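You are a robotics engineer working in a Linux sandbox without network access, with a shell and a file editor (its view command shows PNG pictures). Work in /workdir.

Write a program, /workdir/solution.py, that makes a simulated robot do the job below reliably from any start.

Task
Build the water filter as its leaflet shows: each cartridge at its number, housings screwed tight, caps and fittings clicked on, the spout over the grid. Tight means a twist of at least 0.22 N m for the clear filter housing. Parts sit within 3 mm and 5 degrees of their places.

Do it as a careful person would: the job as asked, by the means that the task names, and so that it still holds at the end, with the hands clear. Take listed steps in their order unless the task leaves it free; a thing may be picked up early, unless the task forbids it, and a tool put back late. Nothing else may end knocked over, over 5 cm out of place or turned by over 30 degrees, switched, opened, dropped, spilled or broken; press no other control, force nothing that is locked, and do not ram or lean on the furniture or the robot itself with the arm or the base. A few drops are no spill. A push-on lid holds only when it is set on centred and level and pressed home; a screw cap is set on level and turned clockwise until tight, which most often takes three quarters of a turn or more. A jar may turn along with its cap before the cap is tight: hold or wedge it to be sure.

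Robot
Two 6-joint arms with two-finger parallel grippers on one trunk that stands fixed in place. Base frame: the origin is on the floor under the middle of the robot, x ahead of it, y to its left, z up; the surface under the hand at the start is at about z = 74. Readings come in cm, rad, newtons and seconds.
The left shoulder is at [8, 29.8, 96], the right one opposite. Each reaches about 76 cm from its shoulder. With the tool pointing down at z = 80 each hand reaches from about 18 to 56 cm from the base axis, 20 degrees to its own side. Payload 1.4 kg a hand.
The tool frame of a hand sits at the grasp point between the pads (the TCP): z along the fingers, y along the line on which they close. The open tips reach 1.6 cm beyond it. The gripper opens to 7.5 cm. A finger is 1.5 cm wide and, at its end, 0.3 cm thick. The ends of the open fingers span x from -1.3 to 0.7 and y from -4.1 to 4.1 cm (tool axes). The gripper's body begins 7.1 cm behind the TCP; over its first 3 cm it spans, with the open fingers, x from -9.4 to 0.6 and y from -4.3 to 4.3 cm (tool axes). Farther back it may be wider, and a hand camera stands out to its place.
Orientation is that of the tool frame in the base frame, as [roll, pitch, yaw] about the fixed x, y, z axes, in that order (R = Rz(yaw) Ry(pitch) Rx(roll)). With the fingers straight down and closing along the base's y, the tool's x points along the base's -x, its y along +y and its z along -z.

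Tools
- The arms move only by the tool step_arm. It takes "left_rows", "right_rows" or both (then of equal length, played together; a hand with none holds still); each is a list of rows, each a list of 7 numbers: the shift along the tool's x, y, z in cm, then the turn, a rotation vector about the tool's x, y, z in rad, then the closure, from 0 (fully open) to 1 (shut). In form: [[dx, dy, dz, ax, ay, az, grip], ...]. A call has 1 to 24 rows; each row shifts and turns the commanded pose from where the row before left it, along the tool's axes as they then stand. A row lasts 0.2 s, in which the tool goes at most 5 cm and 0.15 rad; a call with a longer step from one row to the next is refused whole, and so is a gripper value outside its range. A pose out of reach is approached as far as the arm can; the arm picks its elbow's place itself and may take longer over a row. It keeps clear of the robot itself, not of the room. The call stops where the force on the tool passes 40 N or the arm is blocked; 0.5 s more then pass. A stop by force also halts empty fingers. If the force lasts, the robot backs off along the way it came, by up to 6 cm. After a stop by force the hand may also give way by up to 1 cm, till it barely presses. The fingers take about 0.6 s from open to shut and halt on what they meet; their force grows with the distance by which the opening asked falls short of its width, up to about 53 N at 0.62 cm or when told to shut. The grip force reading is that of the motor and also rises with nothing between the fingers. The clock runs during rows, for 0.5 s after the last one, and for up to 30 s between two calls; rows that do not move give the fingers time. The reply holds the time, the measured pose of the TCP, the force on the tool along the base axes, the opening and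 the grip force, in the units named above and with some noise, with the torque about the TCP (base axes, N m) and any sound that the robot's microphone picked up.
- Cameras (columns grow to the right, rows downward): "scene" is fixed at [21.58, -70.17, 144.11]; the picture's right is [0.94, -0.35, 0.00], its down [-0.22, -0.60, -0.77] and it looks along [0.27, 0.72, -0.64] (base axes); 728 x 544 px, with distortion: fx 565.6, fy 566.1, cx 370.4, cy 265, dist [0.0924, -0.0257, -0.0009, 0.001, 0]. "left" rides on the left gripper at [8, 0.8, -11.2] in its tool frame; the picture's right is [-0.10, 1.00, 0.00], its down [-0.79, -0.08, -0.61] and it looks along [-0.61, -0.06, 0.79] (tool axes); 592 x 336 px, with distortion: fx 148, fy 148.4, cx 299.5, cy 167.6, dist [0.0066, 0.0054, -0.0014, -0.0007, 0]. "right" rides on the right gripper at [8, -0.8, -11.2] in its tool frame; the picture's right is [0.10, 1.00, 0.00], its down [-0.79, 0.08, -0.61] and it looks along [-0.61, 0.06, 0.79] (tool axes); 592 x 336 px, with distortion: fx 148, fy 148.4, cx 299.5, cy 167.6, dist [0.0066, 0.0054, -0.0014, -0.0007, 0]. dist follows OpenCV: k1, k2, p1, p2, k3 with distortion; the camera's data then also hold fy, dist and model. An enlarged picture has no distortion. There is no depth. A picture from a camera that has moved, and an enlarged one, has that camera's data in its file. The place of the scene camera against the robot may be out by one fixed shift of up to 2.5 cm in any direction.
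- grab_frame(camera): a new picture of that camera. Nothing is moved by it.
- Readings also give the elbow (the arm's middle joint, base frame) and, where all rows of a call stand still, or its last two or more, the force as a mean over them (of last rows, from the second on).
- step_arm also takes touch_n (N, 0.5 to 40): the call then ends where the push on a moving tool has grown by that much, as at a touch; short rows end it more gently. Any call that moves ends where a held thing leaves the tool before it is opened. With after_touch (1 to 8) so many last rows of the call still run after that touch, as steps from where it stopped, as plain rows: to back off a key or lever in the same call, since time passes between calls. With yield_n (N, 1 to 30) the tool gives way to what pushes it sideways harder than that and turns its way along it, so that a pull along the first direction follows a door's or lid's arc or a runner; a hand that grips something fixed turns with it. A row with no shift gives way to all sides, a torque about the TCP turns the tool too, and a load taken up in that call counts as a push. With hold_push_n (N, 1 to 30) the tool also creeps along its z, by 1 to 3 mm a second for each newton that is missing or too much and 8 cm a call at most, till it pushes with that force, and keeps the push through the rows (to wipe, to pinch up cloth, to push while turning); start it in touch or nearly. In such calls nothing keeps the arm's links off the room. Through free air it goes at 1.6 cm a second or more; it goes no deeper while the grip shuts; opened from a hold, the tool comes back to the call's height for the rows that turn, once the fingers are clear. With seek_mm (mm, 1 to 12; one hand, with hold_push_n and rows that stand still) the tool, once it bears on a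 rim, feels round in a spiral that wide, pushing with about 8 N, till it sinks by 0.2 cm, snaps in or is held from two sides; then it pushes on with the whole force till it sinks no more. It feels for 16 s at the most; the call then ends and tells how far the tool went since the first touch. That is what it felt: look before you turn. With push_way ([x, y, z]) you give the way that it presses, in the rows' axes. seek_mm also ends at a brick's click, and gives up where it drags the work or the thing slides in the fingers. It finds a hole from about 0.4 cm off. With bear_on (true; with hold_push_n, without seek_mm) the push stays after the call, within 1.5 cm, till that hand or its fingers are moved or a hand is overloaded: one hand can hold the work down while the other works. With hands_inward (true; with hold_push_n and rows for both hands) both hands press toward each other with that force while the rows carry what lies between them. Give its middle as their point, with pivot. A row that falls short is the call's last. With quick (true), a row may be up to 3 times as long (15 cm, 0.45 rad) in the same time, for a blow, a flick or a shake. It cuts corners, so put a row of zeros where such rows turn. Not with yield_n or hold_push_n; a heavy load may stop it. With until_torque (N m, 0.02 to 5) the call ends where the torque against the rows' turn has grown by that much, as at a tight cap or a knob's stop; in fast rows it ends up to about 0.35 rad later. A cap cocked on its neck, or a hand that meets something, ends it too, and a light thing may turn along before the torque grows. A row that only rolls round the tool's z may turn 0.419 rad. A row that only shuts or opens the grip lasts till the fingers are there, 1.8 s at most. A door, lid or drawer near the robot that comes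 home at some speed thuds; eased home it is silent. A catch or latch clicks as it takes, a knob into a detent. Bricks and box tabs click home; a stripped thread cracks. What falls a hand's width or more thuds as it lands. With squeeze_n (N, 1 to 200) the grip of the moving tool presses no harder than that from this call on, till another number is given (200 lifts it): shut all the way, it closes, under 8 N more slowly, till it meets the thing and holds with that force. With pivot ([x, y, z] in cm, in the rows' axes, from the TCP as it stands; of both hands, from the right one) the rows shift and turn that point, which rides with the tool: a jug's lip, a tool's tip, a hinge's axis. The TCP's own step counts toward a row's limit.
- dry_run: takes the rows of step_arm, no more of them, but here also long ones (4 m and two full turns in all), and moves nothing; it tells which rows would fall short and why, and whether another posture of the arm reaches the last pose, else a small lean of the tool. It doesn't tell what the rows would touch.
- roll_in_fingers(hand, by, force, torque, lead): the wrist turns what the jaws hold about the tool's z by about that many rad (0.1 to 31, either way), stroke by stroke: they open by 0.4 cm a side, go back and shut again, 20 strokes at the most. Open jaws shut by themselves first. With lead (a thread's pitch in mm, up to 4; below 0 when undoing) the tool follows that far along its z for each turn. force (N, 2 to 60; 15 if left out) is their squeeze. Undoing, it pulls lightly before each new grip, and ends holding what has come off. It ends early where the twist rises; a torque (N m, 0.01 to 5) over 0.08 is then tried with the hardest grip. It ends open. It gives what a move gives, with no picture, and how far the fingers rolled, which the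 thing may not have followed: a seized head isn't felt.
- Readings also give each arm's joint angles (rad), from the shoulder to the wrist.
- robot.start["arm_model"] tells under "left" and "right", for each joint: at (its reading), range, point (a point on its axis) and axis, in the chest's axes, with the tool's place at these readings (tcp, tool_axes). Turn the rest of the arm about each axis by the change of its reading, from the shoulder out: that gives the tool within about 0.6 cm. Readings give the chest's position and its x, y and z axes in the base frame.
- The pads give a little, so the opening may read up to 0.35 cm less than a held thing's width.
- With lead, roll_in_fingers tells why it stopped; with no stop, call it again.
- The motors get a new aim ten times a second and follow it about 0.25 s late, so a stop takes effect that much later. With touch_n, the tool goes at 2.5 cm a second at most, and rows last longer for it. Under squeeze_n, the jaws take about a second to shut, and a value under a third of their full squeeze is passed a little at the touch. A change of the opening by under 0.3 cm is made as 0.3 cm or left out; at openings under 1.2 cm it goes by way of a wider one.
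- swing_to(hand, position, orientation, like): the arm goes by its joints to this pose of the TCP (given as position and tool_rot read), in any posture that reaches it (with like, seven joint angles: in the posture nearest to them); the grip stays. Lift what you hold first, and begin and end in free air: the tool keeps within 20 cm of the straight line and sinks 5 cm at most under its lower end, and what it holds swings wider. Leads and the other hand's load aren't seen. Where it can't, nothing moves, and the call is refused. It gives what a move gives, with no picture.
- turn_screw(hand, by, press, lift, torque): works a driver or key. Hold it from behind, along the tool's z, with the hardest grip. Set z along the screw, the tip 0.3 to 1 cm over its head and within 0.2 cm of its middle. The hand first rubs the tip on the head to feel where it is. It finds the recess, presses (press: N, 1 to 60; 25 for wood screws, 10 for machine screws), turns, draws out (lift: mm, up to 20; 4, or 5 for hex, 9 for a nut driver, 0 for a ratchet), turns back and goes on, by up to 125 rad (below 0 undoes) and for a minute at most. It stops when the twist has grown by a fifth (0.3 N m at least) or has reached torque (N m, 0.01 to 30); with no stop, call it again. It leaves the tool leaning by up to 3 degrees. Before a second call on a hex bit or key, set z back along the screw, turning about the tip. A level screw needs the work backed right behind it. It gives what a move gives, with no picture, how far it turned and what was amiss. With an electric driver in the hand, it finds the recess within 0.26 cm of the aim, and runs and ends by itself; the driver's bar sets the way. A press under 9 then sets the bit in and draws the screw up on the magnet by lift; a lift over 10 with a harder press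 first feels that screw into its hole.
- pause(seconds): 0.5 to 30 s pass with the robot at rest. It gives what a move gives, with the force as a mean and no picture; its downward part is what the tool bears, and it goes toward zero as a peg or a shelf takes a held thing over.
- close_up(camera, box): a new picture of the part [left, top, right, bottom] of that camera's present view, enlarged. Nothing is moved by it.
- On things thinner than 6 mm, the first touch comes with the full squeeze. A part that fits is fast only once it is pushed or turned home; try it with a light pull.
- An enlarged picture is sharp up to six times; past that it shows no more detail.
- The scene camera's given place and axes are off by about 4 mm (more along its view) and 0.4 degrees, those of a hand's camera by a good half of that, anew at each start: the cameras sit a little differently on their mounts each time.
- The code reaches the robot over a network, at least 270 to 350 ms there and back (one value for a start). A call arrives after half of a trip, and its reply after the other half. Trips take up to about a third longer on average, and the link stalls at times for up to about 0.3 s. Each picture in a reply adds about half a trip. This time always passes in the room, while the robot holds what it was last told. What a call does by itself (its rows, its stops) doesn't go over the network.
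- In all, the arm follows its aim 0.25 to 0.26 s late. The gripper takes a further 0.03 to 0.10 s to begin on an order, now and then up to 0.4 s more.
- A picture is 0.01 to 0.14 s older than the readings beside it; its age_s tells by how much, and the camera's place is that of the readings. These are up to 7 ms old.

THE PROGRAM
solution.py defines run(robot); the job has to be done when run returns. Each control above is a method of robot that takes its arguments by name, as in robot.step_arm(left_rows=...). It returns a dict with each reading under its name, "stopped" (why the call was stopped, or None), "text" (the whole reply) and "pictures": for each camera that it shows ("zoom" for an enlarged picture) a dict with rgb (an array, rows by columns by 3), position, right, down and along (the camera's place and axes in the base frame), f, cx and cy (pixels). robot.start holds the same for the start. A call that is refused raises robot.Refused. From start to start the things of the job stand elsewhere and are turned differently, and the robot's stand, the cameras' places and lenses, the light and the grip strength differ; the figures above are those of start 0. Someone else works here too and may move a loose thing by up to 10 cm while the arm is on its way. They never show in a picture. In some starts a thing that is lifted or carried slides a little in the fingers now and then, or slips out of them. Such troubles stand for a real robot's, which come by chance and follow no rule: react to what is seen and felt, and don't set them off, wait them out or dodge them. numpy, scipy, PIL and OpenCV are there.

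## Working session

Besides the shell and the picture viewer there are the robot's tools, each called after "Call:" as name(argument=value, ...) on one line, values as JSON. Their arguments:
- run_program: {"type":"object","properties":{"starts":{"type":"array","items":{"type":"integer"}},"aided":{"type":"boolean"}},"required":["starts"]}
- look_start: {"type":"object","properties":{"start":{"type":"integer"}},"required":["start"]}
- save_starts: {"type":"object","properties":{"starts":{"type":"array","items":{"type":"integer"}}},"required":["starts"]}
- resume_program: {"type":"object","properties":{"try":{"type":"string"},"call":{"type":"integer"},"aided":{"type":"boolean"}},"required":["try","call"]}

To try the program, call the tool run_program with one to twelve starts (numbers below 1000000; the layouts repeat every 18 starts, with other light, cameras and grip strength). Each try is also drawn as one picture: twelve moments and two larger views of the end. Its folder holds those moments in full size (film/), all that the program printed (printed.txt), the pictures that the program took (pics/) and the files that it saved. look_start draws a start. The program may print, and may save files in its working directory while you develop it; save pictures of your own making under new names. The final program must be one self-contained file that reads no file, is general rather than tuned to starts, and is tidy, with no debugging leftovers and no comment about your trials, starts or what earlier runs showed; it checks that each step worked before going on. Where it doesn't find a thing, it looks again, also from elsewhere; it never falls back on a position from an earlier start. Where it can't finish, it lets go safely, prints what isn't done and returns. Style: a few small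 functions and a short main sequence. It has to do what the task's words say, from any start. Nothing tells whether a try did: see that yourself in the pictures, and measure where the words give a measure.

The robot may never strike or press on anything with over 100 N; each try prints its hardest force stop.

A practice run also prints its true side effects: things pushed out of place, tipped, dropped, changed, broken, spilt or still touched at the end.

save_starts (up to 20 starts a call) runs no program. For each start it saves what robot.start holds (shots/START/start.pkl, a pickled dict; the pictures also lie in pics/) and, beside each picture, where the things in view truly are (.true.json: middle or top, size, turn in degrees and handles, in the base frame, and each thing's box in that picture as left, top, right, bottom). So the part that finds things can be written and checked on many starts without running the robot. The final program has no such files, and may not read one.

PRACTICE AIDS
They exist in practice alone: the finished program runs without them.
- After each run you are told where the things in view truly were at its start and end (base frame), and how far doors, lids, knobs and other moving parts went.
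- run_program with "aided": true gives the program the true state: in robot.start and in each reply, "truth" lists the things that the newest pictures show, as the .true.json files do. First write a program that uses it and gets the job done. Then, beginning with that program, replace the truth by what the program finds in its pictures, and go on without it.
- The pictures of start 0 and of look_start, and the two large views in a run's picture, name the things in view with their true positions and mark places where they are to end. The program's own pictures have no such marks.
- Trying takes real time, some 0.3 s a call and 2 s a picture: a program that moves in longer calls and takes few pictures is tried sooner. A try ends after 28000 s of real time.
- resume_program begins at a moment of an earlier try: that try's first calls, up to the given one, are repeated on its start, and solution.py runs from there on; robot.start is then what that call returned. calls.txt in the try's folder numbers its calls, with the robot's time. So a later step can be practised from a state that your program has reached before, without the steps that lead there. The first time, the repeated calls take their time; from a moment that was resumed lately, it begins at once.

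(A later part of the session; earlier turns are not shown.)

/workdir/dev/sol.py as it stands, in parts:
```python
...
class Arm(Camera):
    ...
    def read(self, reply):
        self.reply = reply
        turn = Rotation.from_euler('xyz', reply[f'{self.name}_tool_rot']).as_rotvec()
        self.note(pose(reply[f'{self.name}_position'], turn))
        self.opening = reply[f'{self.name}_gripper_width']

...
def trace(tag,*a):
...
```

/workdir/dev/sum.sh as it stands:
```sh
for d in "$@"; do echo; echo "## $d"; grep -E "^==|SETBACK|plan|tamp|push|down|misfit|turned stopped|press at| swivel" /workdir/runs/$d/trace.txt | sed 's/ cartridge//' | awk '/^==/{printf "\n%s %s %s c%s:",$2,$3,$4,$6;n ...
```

Call:
run_program(starts=[24,25,26])

```text
start 24: the program ran to its end; ended at 2342 s after 1074 calls; force stops 0; side effects: none; picture: runs/039_start24/film.png
truly, at the start (base frame, cm): red seal ring middle [51.5, -7.1, 76.0], turned -89.0 degrees; white filter cartridge middle [45.8, 41.7, 79.1], turned -22.0 degrees; red seal ring middle [51.6, -15.5, 76.0], turned -89.0 degrees; black filter cartridge middle [38.4, 47.5, 79.1], turned 32.0 degrees; red seal ring middle [51.8, -23.9, 76.0], turned -89.0 degrees; orange filter cartridge middle [29.3, 23.4, 79.1], turned 22.0 degrees; grey drip dish middle [25.5, -8.0, 74.8], turned 113.0 degrees; steel drip grid middle [32.3, -20.3, 75.1], turned 70.0 degrees; blue end cap middle [24.8, 34.4, 74.7], turned 111.0 degrees; clear filter housing middle [55.0, 31.2, 76.9], turned 46.0 degrees; blue end cap middle [31.8, 36.8, 74.7], turned 9.0 degrees; clear filter housing middle [42.6, 32.7, 79.8], turned -89.0 degrees; blue end cap middle [24.7, 48.0, 74.7], turned -59.0 degrees; clear filter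 housing middle [61.6, 45.0, 76.9], turned -143.0 degrees; curved spout middle [38.2, -6.0, 75.7], turned 41.0 degrees; black flow knob middle [65.1, -11.3, 75.2], turned 112.0 degrees
truly, at the end (base frame, cm): red seal ring middle [47.6, 20.5, 77.6], turned -54.0 degrees; white filter cartridge middle [47.7, 20.5, 82.5], turned -52.0 degrees; red seal ring middle [47.6, 11.7, 77.6], turned -121.0 degrees; black filter cartridge middle [47.6, 11.8, 82.5], turned -24.0 degrees; red seal ring middle [47.6, 2.9, 77.6], turned -17.0 degrees; orange filter cartridge middle [47.6, 2.9, 82.5], turned 6.0 degrees; grey drip dish middle [39.0, 14.9, 78.2], turned -90.0 degrees; steel drip grid middle [39.0, 14.8, 78.9], turned 91.0 degrees; blue end cap middle [47.6, 11.8, 87.6], turned -23.0 degrees; clear filter housing middle [47.7, 20.5, 83.7], turned -53.0 degrees; blue end cap middle [47.7, 20.5, 87.6], turned -94.0 degrees; clear filter housing middle [47.6, 11.7, 83.7], turned 48.0 degrees; blue end cap middle [47.6, 2.9, 87.6], turned -162.0 degrees; clear filter housing middle [47.6, 2.9, 83.7], turned -31.0 degrees; curved spout middle [39.0, 19.1, 84.0], turned -91.0 degrees; black flow knob middle [39.0, 6.6, 78.6], turned 161.0 degrees
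The water filter is built.

start 25: the program ran to its end; ended at 2424 s after 1195 calls; force stops 0; side effects: none; picture: runs/039_start25/film.png
truly, at the start (base frame, cm): red seal ring middle [57.0, -12.8, 76.0], turned -94.0 degrees; white filter cartridge middle [48.2, 34.8, 79.1], turned -98.0 degrees; red seal ring middle [56.4, -21.2, 76.0], turned -94.0 degrees; black filter cartridge middle [50.1, 41.3, 79.1], turned 95.0 degrees; red seal ring middle [55.8, -29.6, 76.0], turned -94.0 degrees; orange filter cartridge middle [50.7, 27.5, 79.1], turned -25.0 degrees; grey drip dish middle [31.8, 6.7, 74.8], turned -83.0 degrees; steel drip grid middle [39.9, -30.5, 75.1], turned -15.0 degrees; blue end cap middle [29.2, 23.2, 74.7], turned 158.0 degrees; clear filter housing middle [64.0, 32.6, 76.9], turned 152.0 degrees; blue end cap middle [34.1, 29.5, 74.7], turned -102.0 degrees; clear filter housing middle [56.5, 34.5, 79.8], turned -90.0 degrees; blue end cap middle [41.0, 39.3, 74.7], turned -61.0 degrees; clear filter housing middle [65.6, 43.4, 76.9], turned -12.0 degrees; curved spout middle [42.6, -17.4, 81.7], turned -107.0 degrees; black flow knob middle [31.3, -10.6, 75.2], turned 179.0 degrees
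truly, at the end (base frame, cm): red seal ring middle [52.6, 15.6, 77.6], turned -86.0 degrees; white filter cartridge middle [52.5, 15.5, 82.5], turned -122.0 degrees; red seal ring middle [52.6, 6.7, 77.6], turned -115.0 degrees; black filter cartridge middle [52.5, 6.7, 82.5], turned 59.0 degrees; red seal ring middle [52.6, -2.0, 77.6], turned -110.0 degrees; orange filter cartridge middle [52.6, -2.1, 82.5], turned -54.0 degrees; grey drip dish middle [44.0, 9.7, 78.2], turned -90.0 degrees; steel drip grid middle [44.0, 9.6, 78.9], turned 90.0 degrees; blue end cap middle [52.5, 6.7, 87.6], turned -136.0 degrees; clear filter housing middle [52.5, 6.8, 83.7], turned -31.0 degrees; blue end cap middle [52.5, 15.5, 87.6], turned -89.0 degrees; clear filter housing middle [52.5, 15.6, 83.7], turned 53.0 degrees; blue end cap middle [52.6, -2.1, 87.6], turned -151.0 degrees; clear filter housing middle [52.6, -2.0, 83.7], turned 38.0 degrees; curved spout middle [43.9, 14.0, 84.0], turned -90.0 degrees; black flow knob middle [44.0, 1.5, 78.6], turned -128.0 degrees
The water filter is built.

start 26: the program ran to its end; ended at 2629 s after 1229 calls; force stops 0; side effects: none; picture: runs/039_start26/film.png
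truly, at the start (base frame, cm): red seal ring middle [57.5, -13.5, 76.0], turned -89.0 degrees; white filter cartridge middle [46.6, 33.0, 79.1], turned 37.0 degrees; red seal ring middle [57.6, -21.9, 76.0], turned -89.0 degrees; black filter cartridge middle [53.6, 42.9, 79.1], turned 143.0 degrees; red seal ring middle [57.7, -30.3, 76.0], turned -89.0 degrees; orange filter cartridge middle [45.7, 25.6, 79.1], turned 92.0 degrees; grey drip dish middle [32.3, -16.1, 74.8], turned 22.0 degrees; steel drip grid middle [40.9, -30.1, 75.1], turned -78.0 degrees; blue end cap middle [32.4, 25.6, 74.7], turned 136.0 degrees; clear filter housing middle [54.4, 25.1, 79.8], turned -86.0 degrees; blue end cap middle [38.8, 29.8, 74.7], turned -54.0 degrees; clear filter housing middle [56.6, 34.1, 76.9], turned 104.0 degrees; blue end cap middle [33.1, 44.3, 74.7], turned 103.0 degrees; clear filter housing middle [68.7, 37.5, 76.9], turned -147.0 degrees; curved spout middle [48.1, -15.7, 76.1], turned -153.0 degrees; black flow knob middle [33.8, -7.0, 75.2], turned -177.0 degrees
truly, at the end (base frame, cm): red seal ring middle [52.5, 6.7, 77.6], turned -97.0 degrees; white filter cartridge middle [52.5, 15.5, 82.5], turned 25.0 degrees; red seal ring middle [52.5, 15.5, 77.6], turned 23.0 degrees; black filter cartridge middle [52.5, 6.6, 82.5], turned 91.0 degrees; red seal ring middle [52.6, -2.1, 77.6], turned -36.0 degrees; orange filter cartridge middle [52.5, -2.1, 82.5], turned 63.0 degrees; grey drip dish middle [44.0, 9.7, 78.2], turned 90.0 degrees; steel drip grid middle [44.1, 9.7, 78.9], turned 90.0 degrees; blue end cap middle [52.5, 6.6, 87.6], turned 154.0 degrees; clear filter housing middle [52.5, 15.5, 83.7], turned 76.0 degrees; blue end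 cap middle [52.5, 15.5, 87.6], turned 29.0 degrees; clear filter housing middle [52.5, 6.7, 83.7], turned -60.0 degrees; blue end cap middle [52.5, -2.1, 87.6], turned 25.0 degrees; clear filter housing middle [52.5, -2.1, 83.7], turned 12.0 degrees; curved spout middle [43.9, 14.0, 84.0], turned -91.0 degrees; black flow knob middle [43.9, 1.5, 78.6], turned -177.0 degrees
ring: the arm did not get there
grid: it did not come free
grid: it did not come free
The water filter is built.
```

```bash
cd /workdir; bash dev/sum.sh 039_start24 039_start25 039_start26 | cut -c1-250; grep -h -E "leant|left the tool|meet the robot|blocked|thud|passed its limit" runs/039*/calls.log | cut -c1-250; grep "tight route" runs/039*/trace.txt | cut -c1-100
```

```text
## 039_start24

0 ring 0 c72: P(l 4.66) [0.26 0.11 0.02 0. ]
1 ring 0 c101: P(r 4.93) [ 0.41 12.09 9.59 0. ] T T [0.22 0.04 0.02 0. ]
2 ring 0 c144: P(r 4.33) [0.38 0.25 0.03 0. ]
3 white 0 c176: P(l 3.0) d d [0.44 0.29 0.18 0. ]
4 black 0 c215: P(l 2.99) d d [0.46 0.36 0.08 0. ]
5 orange 0 c254: P(l 2.74) d d [0.57 0.44 0.13 0. ]
6 cap 0 c291: P(l 4.2) d p24 [0.08 0.86 0. 0. ]
7 cap 0 c324: P(l 4.23) d p18 [0.22 1. 0.01 0. ]
8 cap 0 c363: P(l 5.43) d p18 [0.18 0.04 0. 0. ]
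9 housing 0 c403: P(l 8.48 st) P(l 3.38) d t0.09 t0.44 [0.24 0.89 0.22 0. ]
10 housing 0 c533: P(l 3.15) d t0.08 t0.61 [0.27 0.57 0.08 0. ]
11 housing 0 c645: P(l 9.67 st) P(l 3.71) d t0.1 t0.73 [0.62 1.23 0.06 0. ]
12 dish 0 c776: P(l 7.93) d [0.41 0.46 0.05 0.1 ]
13 grid 0 c815: P(l 5.33) d [0.17 0.21 0.18 0.9 ]
14 elbow 0 c851: P(l 9.75 st) P(l 5.29) d d s-136 s0 p21 [0.13 0.82 0.03 0.74]
15 knob 0 c944: P(r 4.63) d d p22 [0.31 0.72 0.01 0. ]
16 spout 0 c988: P(r 4.64) d d s115 s0 p22 [0.25 0.38 0.06 0.66]
## 039_start25

0 ring 0 c71: P(r 6.13) [ 0.46 18.28 17.85 0. ] T T [0.36 0.08 0.04 0. ]
1 ring 0 c116: P(r 5.05) [ 0.2 15.62 15.46 0. ] T T [0.7 0.24 0.01 0. ]
2 ring 0 c162: P(r 4.74) [0.67 0.17 0.03 0. ]
3 white 0 c190: P(l 3.28) d d [0.6 0.95 0.14 0. ]
4 black 0 c229: P(l 3.64) d d [0.19 0.37 0.04 0. ]
5 orange 0 c269: P(l 3.87) d d d [0.44 0.12 0.06 0. ]
6 cap 0 c324: P(l 5.24) d p20 p24 p26 [0.04 0.11 0. 0. ]
7 cap 0 c362: P(l 5.85) d p21 [0.17 0.09 0. 0. ]
8 cap 0 c401: P(l 6.6) d p22 [0.05 0.05 0. 0. ]
9 housing 0 c439: P(l 3.68) d t0.37 t0.83 [0.7 1.72 0.17 0. ]
10 housing 0 c542: P(l 5.71) d t0.87 [0.53 1.27 0.03 0. ]
11 housing 0 c670: P(l 6.53) d t0.31 t0.81 [0.07 1.06 0.12 0. ]
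12 dish 0 c811: P(l 12.06 st) P(l 7.28) d [0.7 0.11 0.08 0.67]
13 grid 0 c860: P(r 5.01) d [1.51 0.32 0.14 0.03]
14 elbow 0 c894: P(r 11.11 st) P(l 5.82) d d d d d d s-148 s-63 s0 p22 [0.35 0.53 0.03 0.68]
15 knob 0 c1069: P(r 3.29) d d p20 [0.31 0.65 0.01 0. ]
16 spout 0 c1106: P(l 4.38) d d s-29 s-1 s0 p20 [0.25 0.06 0.08 0.79]
## 039_start26

0 ring 0 c73: P(r 5.86) << the arm did not get there c 86>>
0 ring 1 c91: P(r 5.97) [0.81 0.3 0.04 0. ]
1 ring 0 c118: P(r 4.93) [0.46 0.21 0.05 0. ]
2 ring 0 c147: P(r 4.31) [ 0.37 12.03 9.81 0. ] T T [0.4 0.04 0.02 0. ]
3 white 0 c197: P(l 3.13) d d d [0.24 0.32 0.06 0. ]
4 black 0 c258: P(l 3.61) d d [0.15 0.08 0.06 0. ]
5 orange 0 c301: P(l 3.69) d d d [0.25 0.33 0.05 0. ]
6 cap 0 c360: P(l 5.24) d d p19 p25 p27 [0.43 0.11 0.01 0. ]
7 cap 0 c413: P(l 5.36) d p21 [0.09 0.03 0. 0. ]
8 cap 0 c446: P(l 6.55) d p23 [0.08 0.31 0.01 0. ]
9 housing 0 c480: P(l 3.58) d t0.01 t0.63 [0.2 1.76 0.07 0. ]
10 housing 0 c596: P(l 9.29 st) P(l 3.42) d t0.92 [0.84 0.35 0.69 0. ]
11 housing 0 c724: P(l 10.86 st) P(l 3.96) d t0.33 t0.79 [0.27 0.45 0.08 0. ]
12 dish 0 c855: P(l 7.96) d [0.64 0.29 0.03 0.11]
13 grid 0 c886: P(r 5.11) << it did not come free c 899>>
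13 grid 1 c905: P(r 5.98) << it did not come free c 920>>
13 grid 2 c926: P(r 7.49) d [1.3 0.43 0.09 0.63]
14 elbow 0 c968: P(r 10.23 st) P(r 10.25) d d d s-149 s-40 s0 p21 [0.32 0.97 0.03 0.12]
15 knob 0 c1091: P(r 3.36) d d p22 [0.16 0.15 0.01 0. ]
16 spout 0 c1129: P(r 5.89) d d d s118 s11 s1 p19 [0.19 1.17 0.06 1.26]
86 211.8 step_arm right rows 18 {} p [55.33, -8.73, 86.42] F [1.2, 0.8, -0.8] w 0.03 stopped in row 6 (right hand): the held thing left the tool; the commanded pose is now the measured one | stopped in row 6 (right hand): the held thing left the tool
899 1904.1 step_arm right rows 4 {'touch_n': 18} p [40.97, -29.98, 79.49] F [2.8, 1.1, -0.9] w 0.0 stopped in row 4 (right hand): the held thing left the tool; the commanded pose is now the measured one | stopped in row 4 (right hand): the held thing
920 1957.6 step_arm right rows 4 {'touch_n': 18} p [41.02, -30.25, 79.79] F [-1.8, 0.5, 0.0] w 0.0 stopped in row 4 (right hand): the held thing left the tool; the commanded pose is now the measured one | stopped in row 4 (right hand): the held thing
runs/039_start24/trace.txt:   tight route 21 [0.42 0.42] c 363
runs/039_start24/trace.txt:   tight route 7 [0.23 0.23] c 1000
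runs/039_start24/trace.txt:   tight route 8 [1.18 0.  ] c 1028
runs/039_start24/trace.txt:   tight route 8 [0.26 0.  ] c 1072
runs/039_start25/trace.txt:   tight route 7 [0.06 0.06] c 203
runs/039_start25/trace.txt:   tight route 7 [0.03 0.03] c 450
runs/039_start25/trace.txt:   tight route 7 [0.08 0.08] c 555
runs/039_start25/trace.txt:   tight route 7 [0.11 0.11] c 840
runs/039_start25/trace.txt:   tight route 21 [0.55 0.47] c 897
runs/039_start25/trace.txt:   tight route 21 [0.16 0.13] c 1112
runs/039_start25/trace.txt:   tight route 21 [0.09 0.08] c 1152
runs/039_start25/trace.txt:   tight route 15 [0.62 0.  ] c 1193
runs/039_start26/trace.txt:   tight route 21 [0.34 0.34] c 152
runs/039_start26/trace.txt:   tight route 7 [0.62 0.62] c 160
runs/039_start26/trace.txt:   tight route 7 [0.45 0.45] c 211
runs/039_start26/trace.txt:   tight route 21 [0.25 0.25] c 1134
runs/039_start26/trace.txt:   tight route 7 [0.82 0.82] c 1141
runs/039_start26/trace.txt:   tight route 8 [1.44 0.  ] c 1178
runs/039_start26/trace.txt:   tight route 8 [0.25 0.  ] c 1227
```

```bash
cd /workdir; awk '/^== 13 grid 0/,/^== 14/' runs/039_start26/trace.txt | grep -v -E "base by|wall" | cut -c1-130 | head -32; awk '($1>=894 && $1<=900)||($1>=916 && $1<=921)' runs/039_start26/calls.log | cut -c1-120; awk '/^== 14 elbow 0/,/^== 15/' runs/039_start25/trace.txt | grep -E "off|down|plan" | cut -c1-130
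```

```text
== 13 grid 0 c 886 t 1859.8
  inspect #456 grid sup 0.75 n 491 ov 0.65 d [0.6 2.8 1.6] mm tilt 0.1
  plan right 5.11 1.89  lean 29.0 28.0 w 4.7
  part0/1 #458 grid sup 0.66 n 429 d [ 0.6 -3.6  1.5] mm tilt 0.1
   at [ 0.75 -1.53 -0.26] 
   grasp 4.62 4.7
!! SETBACK it did not come free c 899
  find base #459  sup 0.70 n 1266 d [5.2 0.7 5.3] mm tilt 0.3
== 13 grid 1 c 905 t 1916.5
  inspect #460 grid sup 0.75 n 552 ov 0.64 d [ -0.6   6.  -29.8] mm tilt 0.4
  inspect #462 grid sup 0.71 n 502 ov 0.63 d [-0.3  1.  -0.3] mm tilt 1.0
  plan right 5.98 2.74  lean 28.0 28.0 w 4.7
  part0/1 #464 grid sup 0.66 n 430 d [-1.4  0.4 -0.6] mm tilt 0.6
   at [-0.92 -0.59 -0.6 ] 
   grasp 4.62 4.7
!! SETBACK it did not come free c 920
  find base #465  sup 0.70 n 1273 d [4.5 2.2 6.8] mm tilt 0.3
== 13 grid 2 c 926 t 1969.0
  inspect #466 grid sup 0.78 n 560 ov 0.66 d [  1.1  -0.4 -31.4] mm tilt 0.8
  inspect #468 grid sup 0.75 n 535 ov 0.64 d [ 1.7 -0.3  1.1] mm tilt 0.4
  plan right 7.49 3.58  lean 42.0 42.0 w 4.7
  part0/1 #470 grid sup 0.71 n 461 d [-1.  -1.   0.8] mm tilt 0.4
   at [ 0.38 -1.44  0.56] 
   grasp 4.62 4.7
  part0/1 #471 grid sup 0.76 n 415 d [-1.  -1.   1.3] mm tilt 0.2
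  part0/2 #475 grid sup 0.61 n 649 d [ 0.5 -0.  -0.6] mm tilt 0.4
   off 2 [-3.35  4.01 19.48] [-0.4 -0.4  0.7] c 949
  part0/2 #480 grid sup 0.63 n 678 d [-0.5  1.3 -0.6] mm tilt 0.3
   off 0 [-1.73  1.94 -0.3 ] [0.1 0.7 0.2] c 953
  part0/2 #485 grid sup 0.63 n 643 d [-0.  -1.7 -0. ] mm tilt 0.2
   down -0.3 [0.68 1.16 0.39] 1.1 [0.2, 0.0, 1.7] c 963
  part0/1 #490 grid sup 0.66 n 787 d [ 1.2  0.5 -0.4] mm tilt 0.1
894 1891.2 step_arm right rows 21 {} p [36.35, -26.11, 81.8] F [3.1, 1.2, -1.2] w 6.01 None | 
895 1896.3 step_arm right rows 21 {} p [40.67, -28.53, 80.49] F [-0.8, 0.2, 2.1] w 6.01 None | 
897 1899.8 step_arm right rows 4 {'touch_n': 18} p [40.78, -29.85, 76.53] F [0.4, 0.8, 1.5] w 6.01 None | 
898 1901.7 step_arm right rows 1 {'squeeze_n': 200} p [40.85, -29.87, 76.5] F [-2.7, 0.3, 3.9] w 4.62 None | 
899 1904.1 step_arm right rows 4 {'touch_n': 18} p [40.97, -29.98, 79.49] F [2.8, 1.1, -0.9] w 0.0 stopped in row 4 (rig
900 1905.4 step_arm right rows 1 {'squeeze_n': 200} p [40.95, -29.95, 79.49] F [-1.1, -1.1, 0.0] w 1.29 None | 
916 1950.0 step_arm right rows 16 {} p [41.09, -31.3, 80.71] F [-1.0, 0.9, 1.3] w 5.97 None | 
918 1953.3 step_arm right rows 4 {'touch_n': 18} p [40.91, -30.24, 76.76] F [0.0, -0.3, 0.7] w 5.97 None | 
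919 1955.1 step_arm right rows 1 {'squeeze_n': 200} p [40.93, -30.26, 76.64] F [-1.2, -0.8, 2.1] w 4.62 None | 
920 1957.6 step_arm right rows 4 {'touch_n': 18} p [41.02, -30.25, 79.79] F [-1.8, 0.5, 0.0] w 0.0 stopped in row 4 (rig
921 1958.7 step_arm right rows 1 {'squeeze_n': 200} p [41.0, -30.24, 79.8] F [-1.1, 0.8, 0.3] w 1.29 None | 
  plan right 11.11 1.76 station lean 5.0 0.0 w 3.05
  plan left 5.82 3.59  lean 27.0 63.0 w 3.44
   off 2 [-3.66 -2.96 21.1 ] [ 0.4 -0.3 -0.5] c 931
   off 0 [ 0.27 -1.75  0.19] [2.5 0.2 0. ] c 935
   down 0.6 [ 0.34  0.39 11.48] 2.6 [-0.7, 0.2, 0.9] c 941
   off 0 [ 0.98 -1.06  0.85] [-0.8 -0.6  0.5] c 946
   down 0.6 [ 1.55 -0.76 10.91] 0.1 [-3.5, 1.7, 4.8] c 954
   off 0 [0.91 0.08 0.8 ] [-0.5  0.4 -0.1] c 960
   down 0.6 [ 5.17 -0.44 10.98] 1.7 [0.6, 0.0, 0.2] c 969
   off 0 [ 2.29 -2.02 -0.3 ] [-0.4 -0.2 -0.1] c 976
   down 0.6 [ 9.12 -3.26 13.06] 2.6 [-1.6, 0.9, 0.8] c 983
   off 0 [ 4.34 -0.66 -0.09] [-1.5 -0.8 -0.3] c 989
   off 0 [1.08 1.26 0.85] [-0.1 -0.1 -0.5] c 993
   down 0.6 [-2.42  1.99  8.33] 0.3 [-6.0, 1.6, 6.6] c 1000
   down -0.3 [ 5.07 -1.91  5.5 ] 3.0 [-6.0, 5.6, 7.2] c 1005
```

```bash
cd /workdir; cat > /tmp/t9.py <<'E'
import glob,re,cv2,numpy as np
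ims=[]
for d in sorted(glob.glob('/workdir/runs/03[5-9]*'),key=lambda d:int(d.split('start')[1])%18):
    t=open(d+'/trace.txt').read()
    if '== 8 cap' not in t: continue
    part=t[t.index('== 8 cap'):]
    m=re.search(r'part\d/\d #(\d+) cap[^\n]*\n  misfit',part)
    ms=re.findall(r'base by scene #(\d+)',part[:m.end()]) or re.findall(r'base by scene #(\d+)',part)[:1]
    im=cv2.imread(f'{d}/shot{int(ms[-1]):03d}.jpg');im=cv2.resize(im,(400,299));cv2.putText(im,'layout %d'%(int(d.split('start')[1])%18),(250,290),0,.8,(0,0,255),2);ims.append(im)
while len(ims)%4: ims.append(ims[0]*0)
cv2.imwrite('/workdir/pics/a.png',np.vstack([np.hstack(ims[i:i+4]) for i in range(0,len(ims),4)]))
E
python /tmp/t9.py; cat src/g_calibration.py; sed -n 1,127p src/b_shapes.py
```

```text
# ---------------------------------------------------------------- calibration

def find_base(camera, box, base, reach, blockers=()):
    """The pose in which a roughly calibrated camera sees the base, within reach of where it is thought; or None."""
    view = camera.picture(box)
    tint = view.tints
    white = (norm(tint[..., :2] - (.16, .1), axis=2) < .08) & (tint[..., 2] > -.1)
    white = cv2.GaussianBlur(white.astype(np.float32), (0, 0), 3)
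    inner = np.array([(x, y, 0) for x in np.linspace(-7.5, 7.5, 6) for y in np.linspace(-12, 12, 8)])
    outer = np.array([(x, y, 0) for x in np.linspace(-12, 12, 7) for y in np.linspace(-16, 16, 9)
                      if abs(x) > 11 or abs(y) > 15])

    def score(frames):
        return sample(white, view.pixels(frames, inner)).mean(1) - sample(white, view.pixels(frames, outer)).mean(1)

    shifts = pose([(x, y, 0) for x in range(-reach, reach + 1, 2) for y in range(-reach, reach + 1, 2)])
    frames = (base.frame @ shifts[:, None] @ spin('z', np.linspace(-.6, .6, 7))).reshape(-1, 4, 4)
    frames, _ = climb(score, frames[np.argsort(-score(frames))[:40:5]], doubt(np.eye(4), (1, 1, 0), (0, 0, .1)))
    for frame in (frames[0], base.frame, *frames[1:4]):
        spread = np.hstack([doubt(inv(frame) @ camera.camera, 1, 4.5 / camera.lens['f']), doubt(np.eye(4), 1, .04)])
        close = camera.zoom(apply(frame, base.shape.points), 3, blockers)
        fit = locate([close], base.shape, frame, spread)
        fit = locate([close], base.shape, fit.frame, spread / 3)
        trace('find base', fit, [close], base.shape, frame)  # dev
        if fit.support > .5 and fit.found > 200:
            return fit.frame
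    return None


def sight_base(arm, base, shift, turn):
    """What one picture of the base tells about the arm: its angles, the base from the camera, and a weight."""
    view = arm.zoom(apply(base, BASE.points), 1 + 2 * shift)
    wrist = inv(base) @ arm.tool @ pose((-4, 0, -15))
    spread = doubt(wrist, shift, turn)
    fit = locate([view], BASE, base, spread)
    fit = fit if fit.support > .6 else locate([view], BASE, fit.frame, spread / 2)
    if fit.support < .55 or fit.found < 200:
        return None
    play = doubt(wrist, .08, .004)
    return arm, arm.bent, inv(arm.camera) @ fit.frame, inv(np.linalg.cholesky(inv(fit.certainty) + play @ play.T))


def adjust(arms, mounts, sights, base):
    """Sets the joint offsets, shoulder shift and camera mount that bring all sights to one base; gives that."""
    likely = np.r_[9, 9, 1, np.tile([.02, .02, .02, .05, .04, .04, .4, .3, .3, .05, .05, .1, .004, .004, .004], 2)]

    def misses(values):
        frame = pose((*values[:2], 0)) @ base @ spin('z', values[2])
        out = [values / likely]
        for arm, own in zip(arms, values[3:].reshape(2, -1)):
            arm.offsets, arm.shift, arm.mount = own[:6], own[6:9], mounts[arm] @ exp(own[9:])
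            mine = [sight[1:] for sight in sights if sight[0] is arm]
            if mine:
                angles, seen, weights = map(np.array, zip(*mine))
                error = log(inv(frame) @ arm.place(angles + arm.offsets) @ arm.mount @ seen)
                out.append((weights @ error[..., None]).ravel())
        return np.concatenate(out)

    values = least_squares(misses, np.zeros(len(likely)), x_scale=likely, loss='soft_l1', f_scale=3).x
    misses(values)
    return pose((*values[:2], 0)) @ base @ spin('z', values[2])


def calibrate(arms):
    """Finds the base, and calibrates both arms by looking at it from several postures; gives the base's pose."""
    base, sights, mounts = None, [], {arm: arm.mount for arm in arms}
    for arm in arms:
        arm.grip(FULL_OPENING)
        arm.follow([arm.solve(arm.over(arm.joints[0] * arm.side, 26, 103, .15))])
    for arm in arms:
        arm.follow([arm.solve(arm.parked)])
    for arm in arms:
        for x, y in [(46, 3) if base is None else base[:2, 3], (38, 10), (38, -8), (56, -8), (56, 10)]:
            arm.follow([arm.solve(arm.overlook(x, y))])
            mount = arm.find_fingers()
            arm.mount = mounts[arm] = mounts[arm] if mount is None else mount
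            seen = find_base(arm, [130, 0, 470, 193], Body(BASE, pose((48, 0, TABLE + BASE_HEIGHT))), 22)
            if seen is not None:
                break
        else:
            raise Setback('the base is not found')
        sights.append(sight_base(arm, seen, .2, .01))
        base = adjust(arms, mounts, [s for s in sights if s], level(seen, TABLE + BASE_HEIGHT) if base is None else base)
        for joints in calibration_postures(arm, base):
            arm.follow([joints])
            sights.append(sight_base(arm, base, .5, .025))
            base = adjust(arms, mounts, [s for s in sights if s], base)
        arm.follow([arm.solve(arm.parked)])
    say('sights', [s is not None for s in sights].count(True), base[:2, 3], log(base)[5])  # dev
    return base


def calibration_postures(arm, base):
    """Varied postures above all parts, in which the base lies in the free part of the picture."""
    count = 4000
    tools = np.array([arm.over(*values) for values in RANDOM.uniform((-1.1, 26, 96, 0, 0), (0, 52, 102, .8, 0), (400, 5))])
    tools = (tools[:, None] @ exp(RANDOM.uniform(-1, 1, (400, count // 400, 6)) * (0, 0, 0, .5, 0, 1.4))).reshape(-1, 4, 4)
    joints = arm.solve(tools)
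    at = View(arm.lens, np.eye(4)).pixels(inv(tools @ arm.mount) @ base, [(0, 0, 0)])[:, 0]
    behind = apply(inv(base), tools[:, :3, 3])[:, 0] > 0
    joints = joints[(arm.room(joints) > .1) & (abs(at - (300, 95)) < (70, 30)).all(1) & ~behind]
    chosen = [arm.joints]
    while len(chosen) < 6 and len(joints):
        chosen.append(joints[norm(joints[:, None] - chosen, axis=2).min(1).argmax()])
    return sorted(chosen[1:], key=lambda angles: angles[5])
# ---------------------------------------------------------------- shapes

def hull(points):
    """The face planes of a convex hull, and samples of its edges: point, direction and both normals."""
    body = ConvexHull(points)
    planes, samples = body.equations, []
    for face, neighbours in enumerate(body.neighbors):
        for corner, other in enumerate(neighbours):
            if face < other and planes[face, :3] @ planes[other, :3] < 1 - 1e-6:
                a, b = points[np.delete(body.simplices[face], corner)]
                count = max(1, round(norm(b - a) / .25))
                samples += [(a + (b - a) * t, unit(b - a), planes[face, :3], planes[other, :3])
                            for t in (np.arange(count) + .5) / count]
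    return np.unique(planes.round(5), axis=0), np.array(samples)


def scatter(points, count, gap):
    """Up to count of the points, evenly spread and at least gap apart."""
    chosen, far = [0], norm(points - points[0], axis=1)
    while len(chosen) < count and far.max() > gap:
        chosen.append(far.argmax())
        far = np.minimum(far, norm(points - points[chosen[-1]], axis=1))
    return points[chosen]


def span(planes, points, rays, margin):
    """From where to where, between 0 and 1, each ray runs within a convex body that is grown by a margin."""
    planes = planes.astype(np.float32)
    slope = planes[:, :3] @ rays.T
    cross = (margin - planes[:, 3:] - planes[:, :3] @ points.T) / np.where(slope == 0, 1e-9, slope)
    return np.where(slope < 0, cross, 0).max(0, initial=0), np.where(slope < 0, 1, cross).min(0, initial=1)


class Solid:
    """A convex piece of a shape, maybe with a convex hollow. With along, only edges that run that way show."""

    def __init__(self, colour, points, hollow=None, along=None):
        self.colour, self.points = colour, points
        self.planes, self.edges = hull(points)
        self.hollow = np.array([[0, 0, 1, 1e3]])
        if hollow is not None:
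            walls, rims = hull(hollow)
            self.hollow = walls[norm(walls[:, None] - self.planes, axis=2).min(1) > 1e-3]
            rims = rims[(rims[:, 2] * rims[:, 3]).sum(1) < .85]
            rims[:, 3] = -rims[:, 2]
            self.edges = np.vstack([self.edges, rims])
        if along is not None:
            self.edges = self.edges[abs(self.edges[:, 1] @ unit(np.asarray(along))) > .3]

    def moved(self, frame):
        solid = copy(self)
        solid.points, solid.edges = apply(frame, self.points), self.edges @ frame[:3, :3].T
        solid.edges[:, 0] += frame[:3, 3]
        solid.planes, solid.hollow = self.planes @ inv(frame), self.hollow @ inv(frame)
        return solid

    def holds(self, points, margin):
        depth = [(points @ planes[:, :3].T + planes[:, 3]).max(-1) for planes in (self.planes, self.hollow)]
        return (depth[0] < margin) & (depth[1] > -margin)

    def cuts(self, points, rays, margin):
        """Which of these rays meet the solid between their points and their ends."""
        enter, leave = span(self.planes, points, rays, margin)
        enter_hollow, leave_hollow = span(self.hollow, points, rays, -margin)
        return (enter < leave) & ((enter < enter_hollow) | (leave > leave_hollow))


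def lathe(*profile, at=(0, 0, 0), sides=36):
    """Points of the body of revolution with this profile of (radius, height)."""
    return np.array([(r * np.cos(a), r * np.sin(a), z) for r, z in profile for a in circle(sides)]) + at


def block(length, width, bottom, top, at=(0, 0, 0)):
    return np.array([(i * length / 2, j * width / 2, z) for i in (-1, 1) for j in (-1, 1) for z in (bottom, top)]) + at


def bent_tube(colour, centre, bend, radius, angles):
    """Solids of a tube that runs round the z axis of the frame centre."""
    section = apply(pose((bend, 0, 0), (PI / 2, 0, 0)), lathe((radius, 0), sides=24))
    cuts = apply(centre @ spin('z', angles), section)
    solids = [Solid(colour, np.vstack(pair)) for pair in zip(cuts, cuts[1:])]
    for solid, a, b in zip(solids, cuts, cuts[1:]):
        solid.edges = solid.edges[abs(solid.edges[:, 1] @ unit(b.mean(0) - a.mean(0))) > .9]
    return solids


class Shape:
    """A rigid body made of solids: what it hides, its outline from a viewpoint and how far points are from it."""
    see_through = None

    def __init__(self, *solids):
        self.solids = solids
        self.edges = np.vstack([solid.edges for solid in solids])
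        self.points = np.vstack([solid.points for solid in solids])
        self.low, self.high = self.points.min(0), self.points.max(0)
        self.middle = (self.low + self.high) / 2
        self.radius = norm(self.points - self.middle, axis=1).max()

    @cached_property
    def opaque(self):
        """The solids that can't be seen through, and the middles and radii of balls round them."""
        solids = [solid for solid in self.solids if solid.colour != self.see_through]
        middles = np.array([(solid.points.min(0) + solid.points.max(0)) / 2 for solid in solids])
        return solids, middles, np.array([norm(s.points - middle, axis=1).max() for s, middle in zip(solids, middles)])

    def hides(self, points, eye, margin):
        solids, middles, radii = self.opaque
        along = (middles - eye) @ unit(points - eye).T
        near = ((middles - eye) ** 2).sum(1)[:, None] - along ** 2 < (radii[:, None] + max(margin, 0)) ** 2
        near &= along - radii[:, None] - margin < norm(points - eye, axis=1)
        hidden, points, rays = np.zeros(len(points), bool), np.float32(points), np.float32(eye - points)
        for solid, open_yet in zip(solids, near):
            open_yet &= ~hidden
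            if open_yet.any():
                hidden[open_yet] = solid.cuts(points[open_yet], rays[open_yet], margin)
        return hidden

    def outline(self, eye, up):
        """Points and directions of the edges that show where nothing hides them; steel also mirrors the horizon."""
        points, ways, *normals = self.edges.transpose(1, 0, 2)
        rays = unit(eye - points)
        facing, creased = (rays * normals).sum(2), np.prod(normals, 0).sum(1) < .6
        skyward = 2 * facing * (normals @ up) - rays @ up + .03
        mirroring = (self.solids[0].colour == 'steel') & (skyward.prod(0) < 0)
        shows = (facing.prod(0) < 0) | ((creased | mirroring) & (facing[0] > 0))
        return points[shows], ways[shows]
```

View /workdir/pics/a.png

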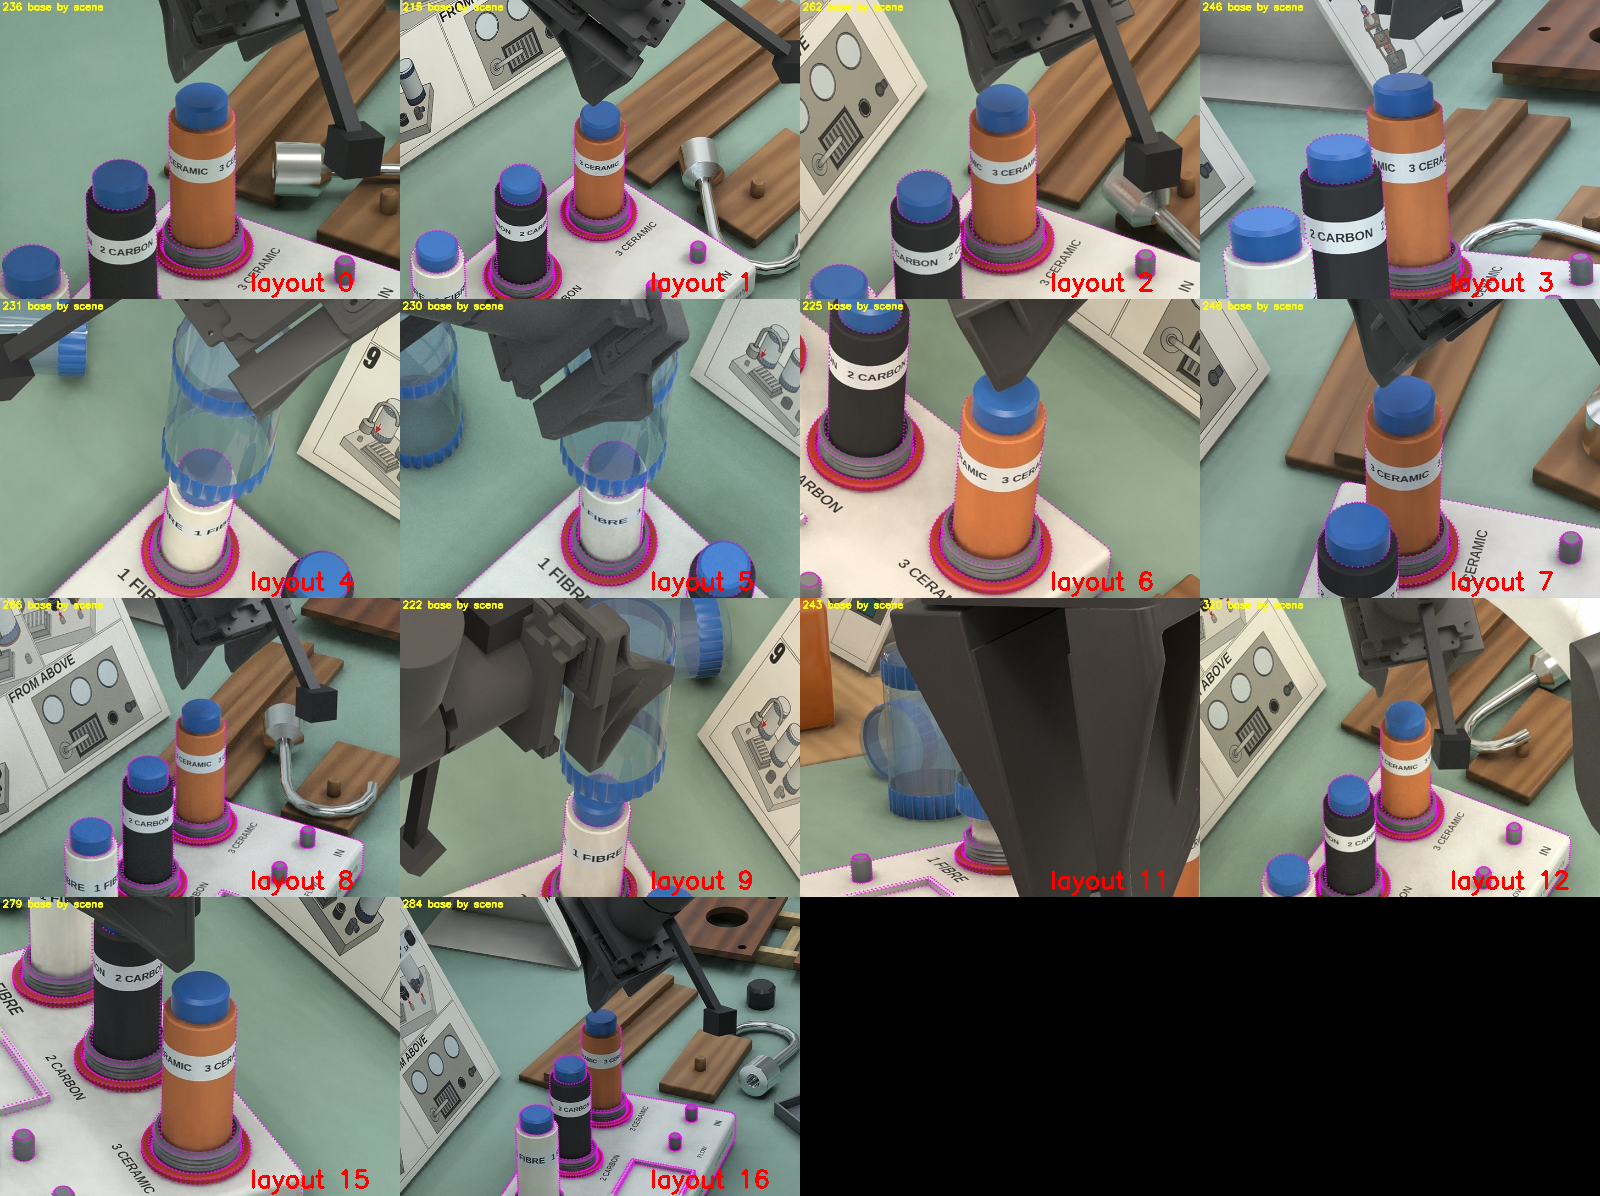

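```bash
cd /workdir; ls; ls dev; cat dev/build.py; wc -l src/*; df -h /workdir | tail -1
```

```text
dev
pics
runs
shots
solution.py
src
start0
__pycache__
b1.py
build.py
cal.pkl
cal2.pkl
dv.py
ed.py
eng0.py
f1.py
f2.py
f5.sh
found0.pkl
found026_start0.pkl
found026_start17.pkl
found026_start2.pkl
found026_start5.pkl
found1.pkl
found10.pkl
found11.pkl
found12.pkl
found13.pkl
found14.pkl
found15.pkl
found16.pkl
found17.pkl
found2.pkl
found3.pkl
found4.pkl
found5.pkl
found6.pkl
found7.pkl
found8.pkl
found9.pkl
gauge.pkl
geo.py
harness.py
kin.py
p1.py
p2.py
s1.py
sheet.py
show.py
sol.py
src_ctx4
src_ctx6
sum.sh
tr.sh
trunk.pkl
v1.py
v2.py
x1.py
x10.py
x11.py
x12.py
x2.py
x3.py
x4.py
x5.py
x6.py
x7.py
x8.py
x9.py
xk.py
xlib.py
xp.py
import glob,sys
def build(extra=None,path='/workdir/dev/sol.py',harness=True):
    t='\n\n'.join(open(f).read().strip('\n')+'\n' for f in sorted(glob.glob('/workdir/src/?_*.py')))
    if not harness:
        import re;t=re.sub(r'(?m)^.*# dev\n','',t).replace('# final: ','')
    if harness: t+='\n\n'+open('/workdir/dev/harness.py').read()
    if extra: t+='\n\n'+open(extra).read()
    import os
    open(path+str(os.getpid()),'w').write(t);os.replace(path+str(os.getpid()),path)
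if __name__=='__main__':
    build()
    if len(sys.argv)>1: build(None if sys.argv[1]=='final' else sys.argv[1],'/workdir/solution.py',sys.argv[1]!='final')
  141 src/a_geometry.py
  164 src/b_shapes.py
  125 src/c_parts.py
  161 src/d_vision.py
  263 src/e_arm.py
  106 src/f_finding.py
  105 src/g_calibration.py
  215 src/h_planning.py
   58 src/i_job.py
  227 src/j_bench.py
  241 src/k_handling.py
  102 src/l_main.py
 1908 total
/dev/vda        252G   52G   30G  64% /
```

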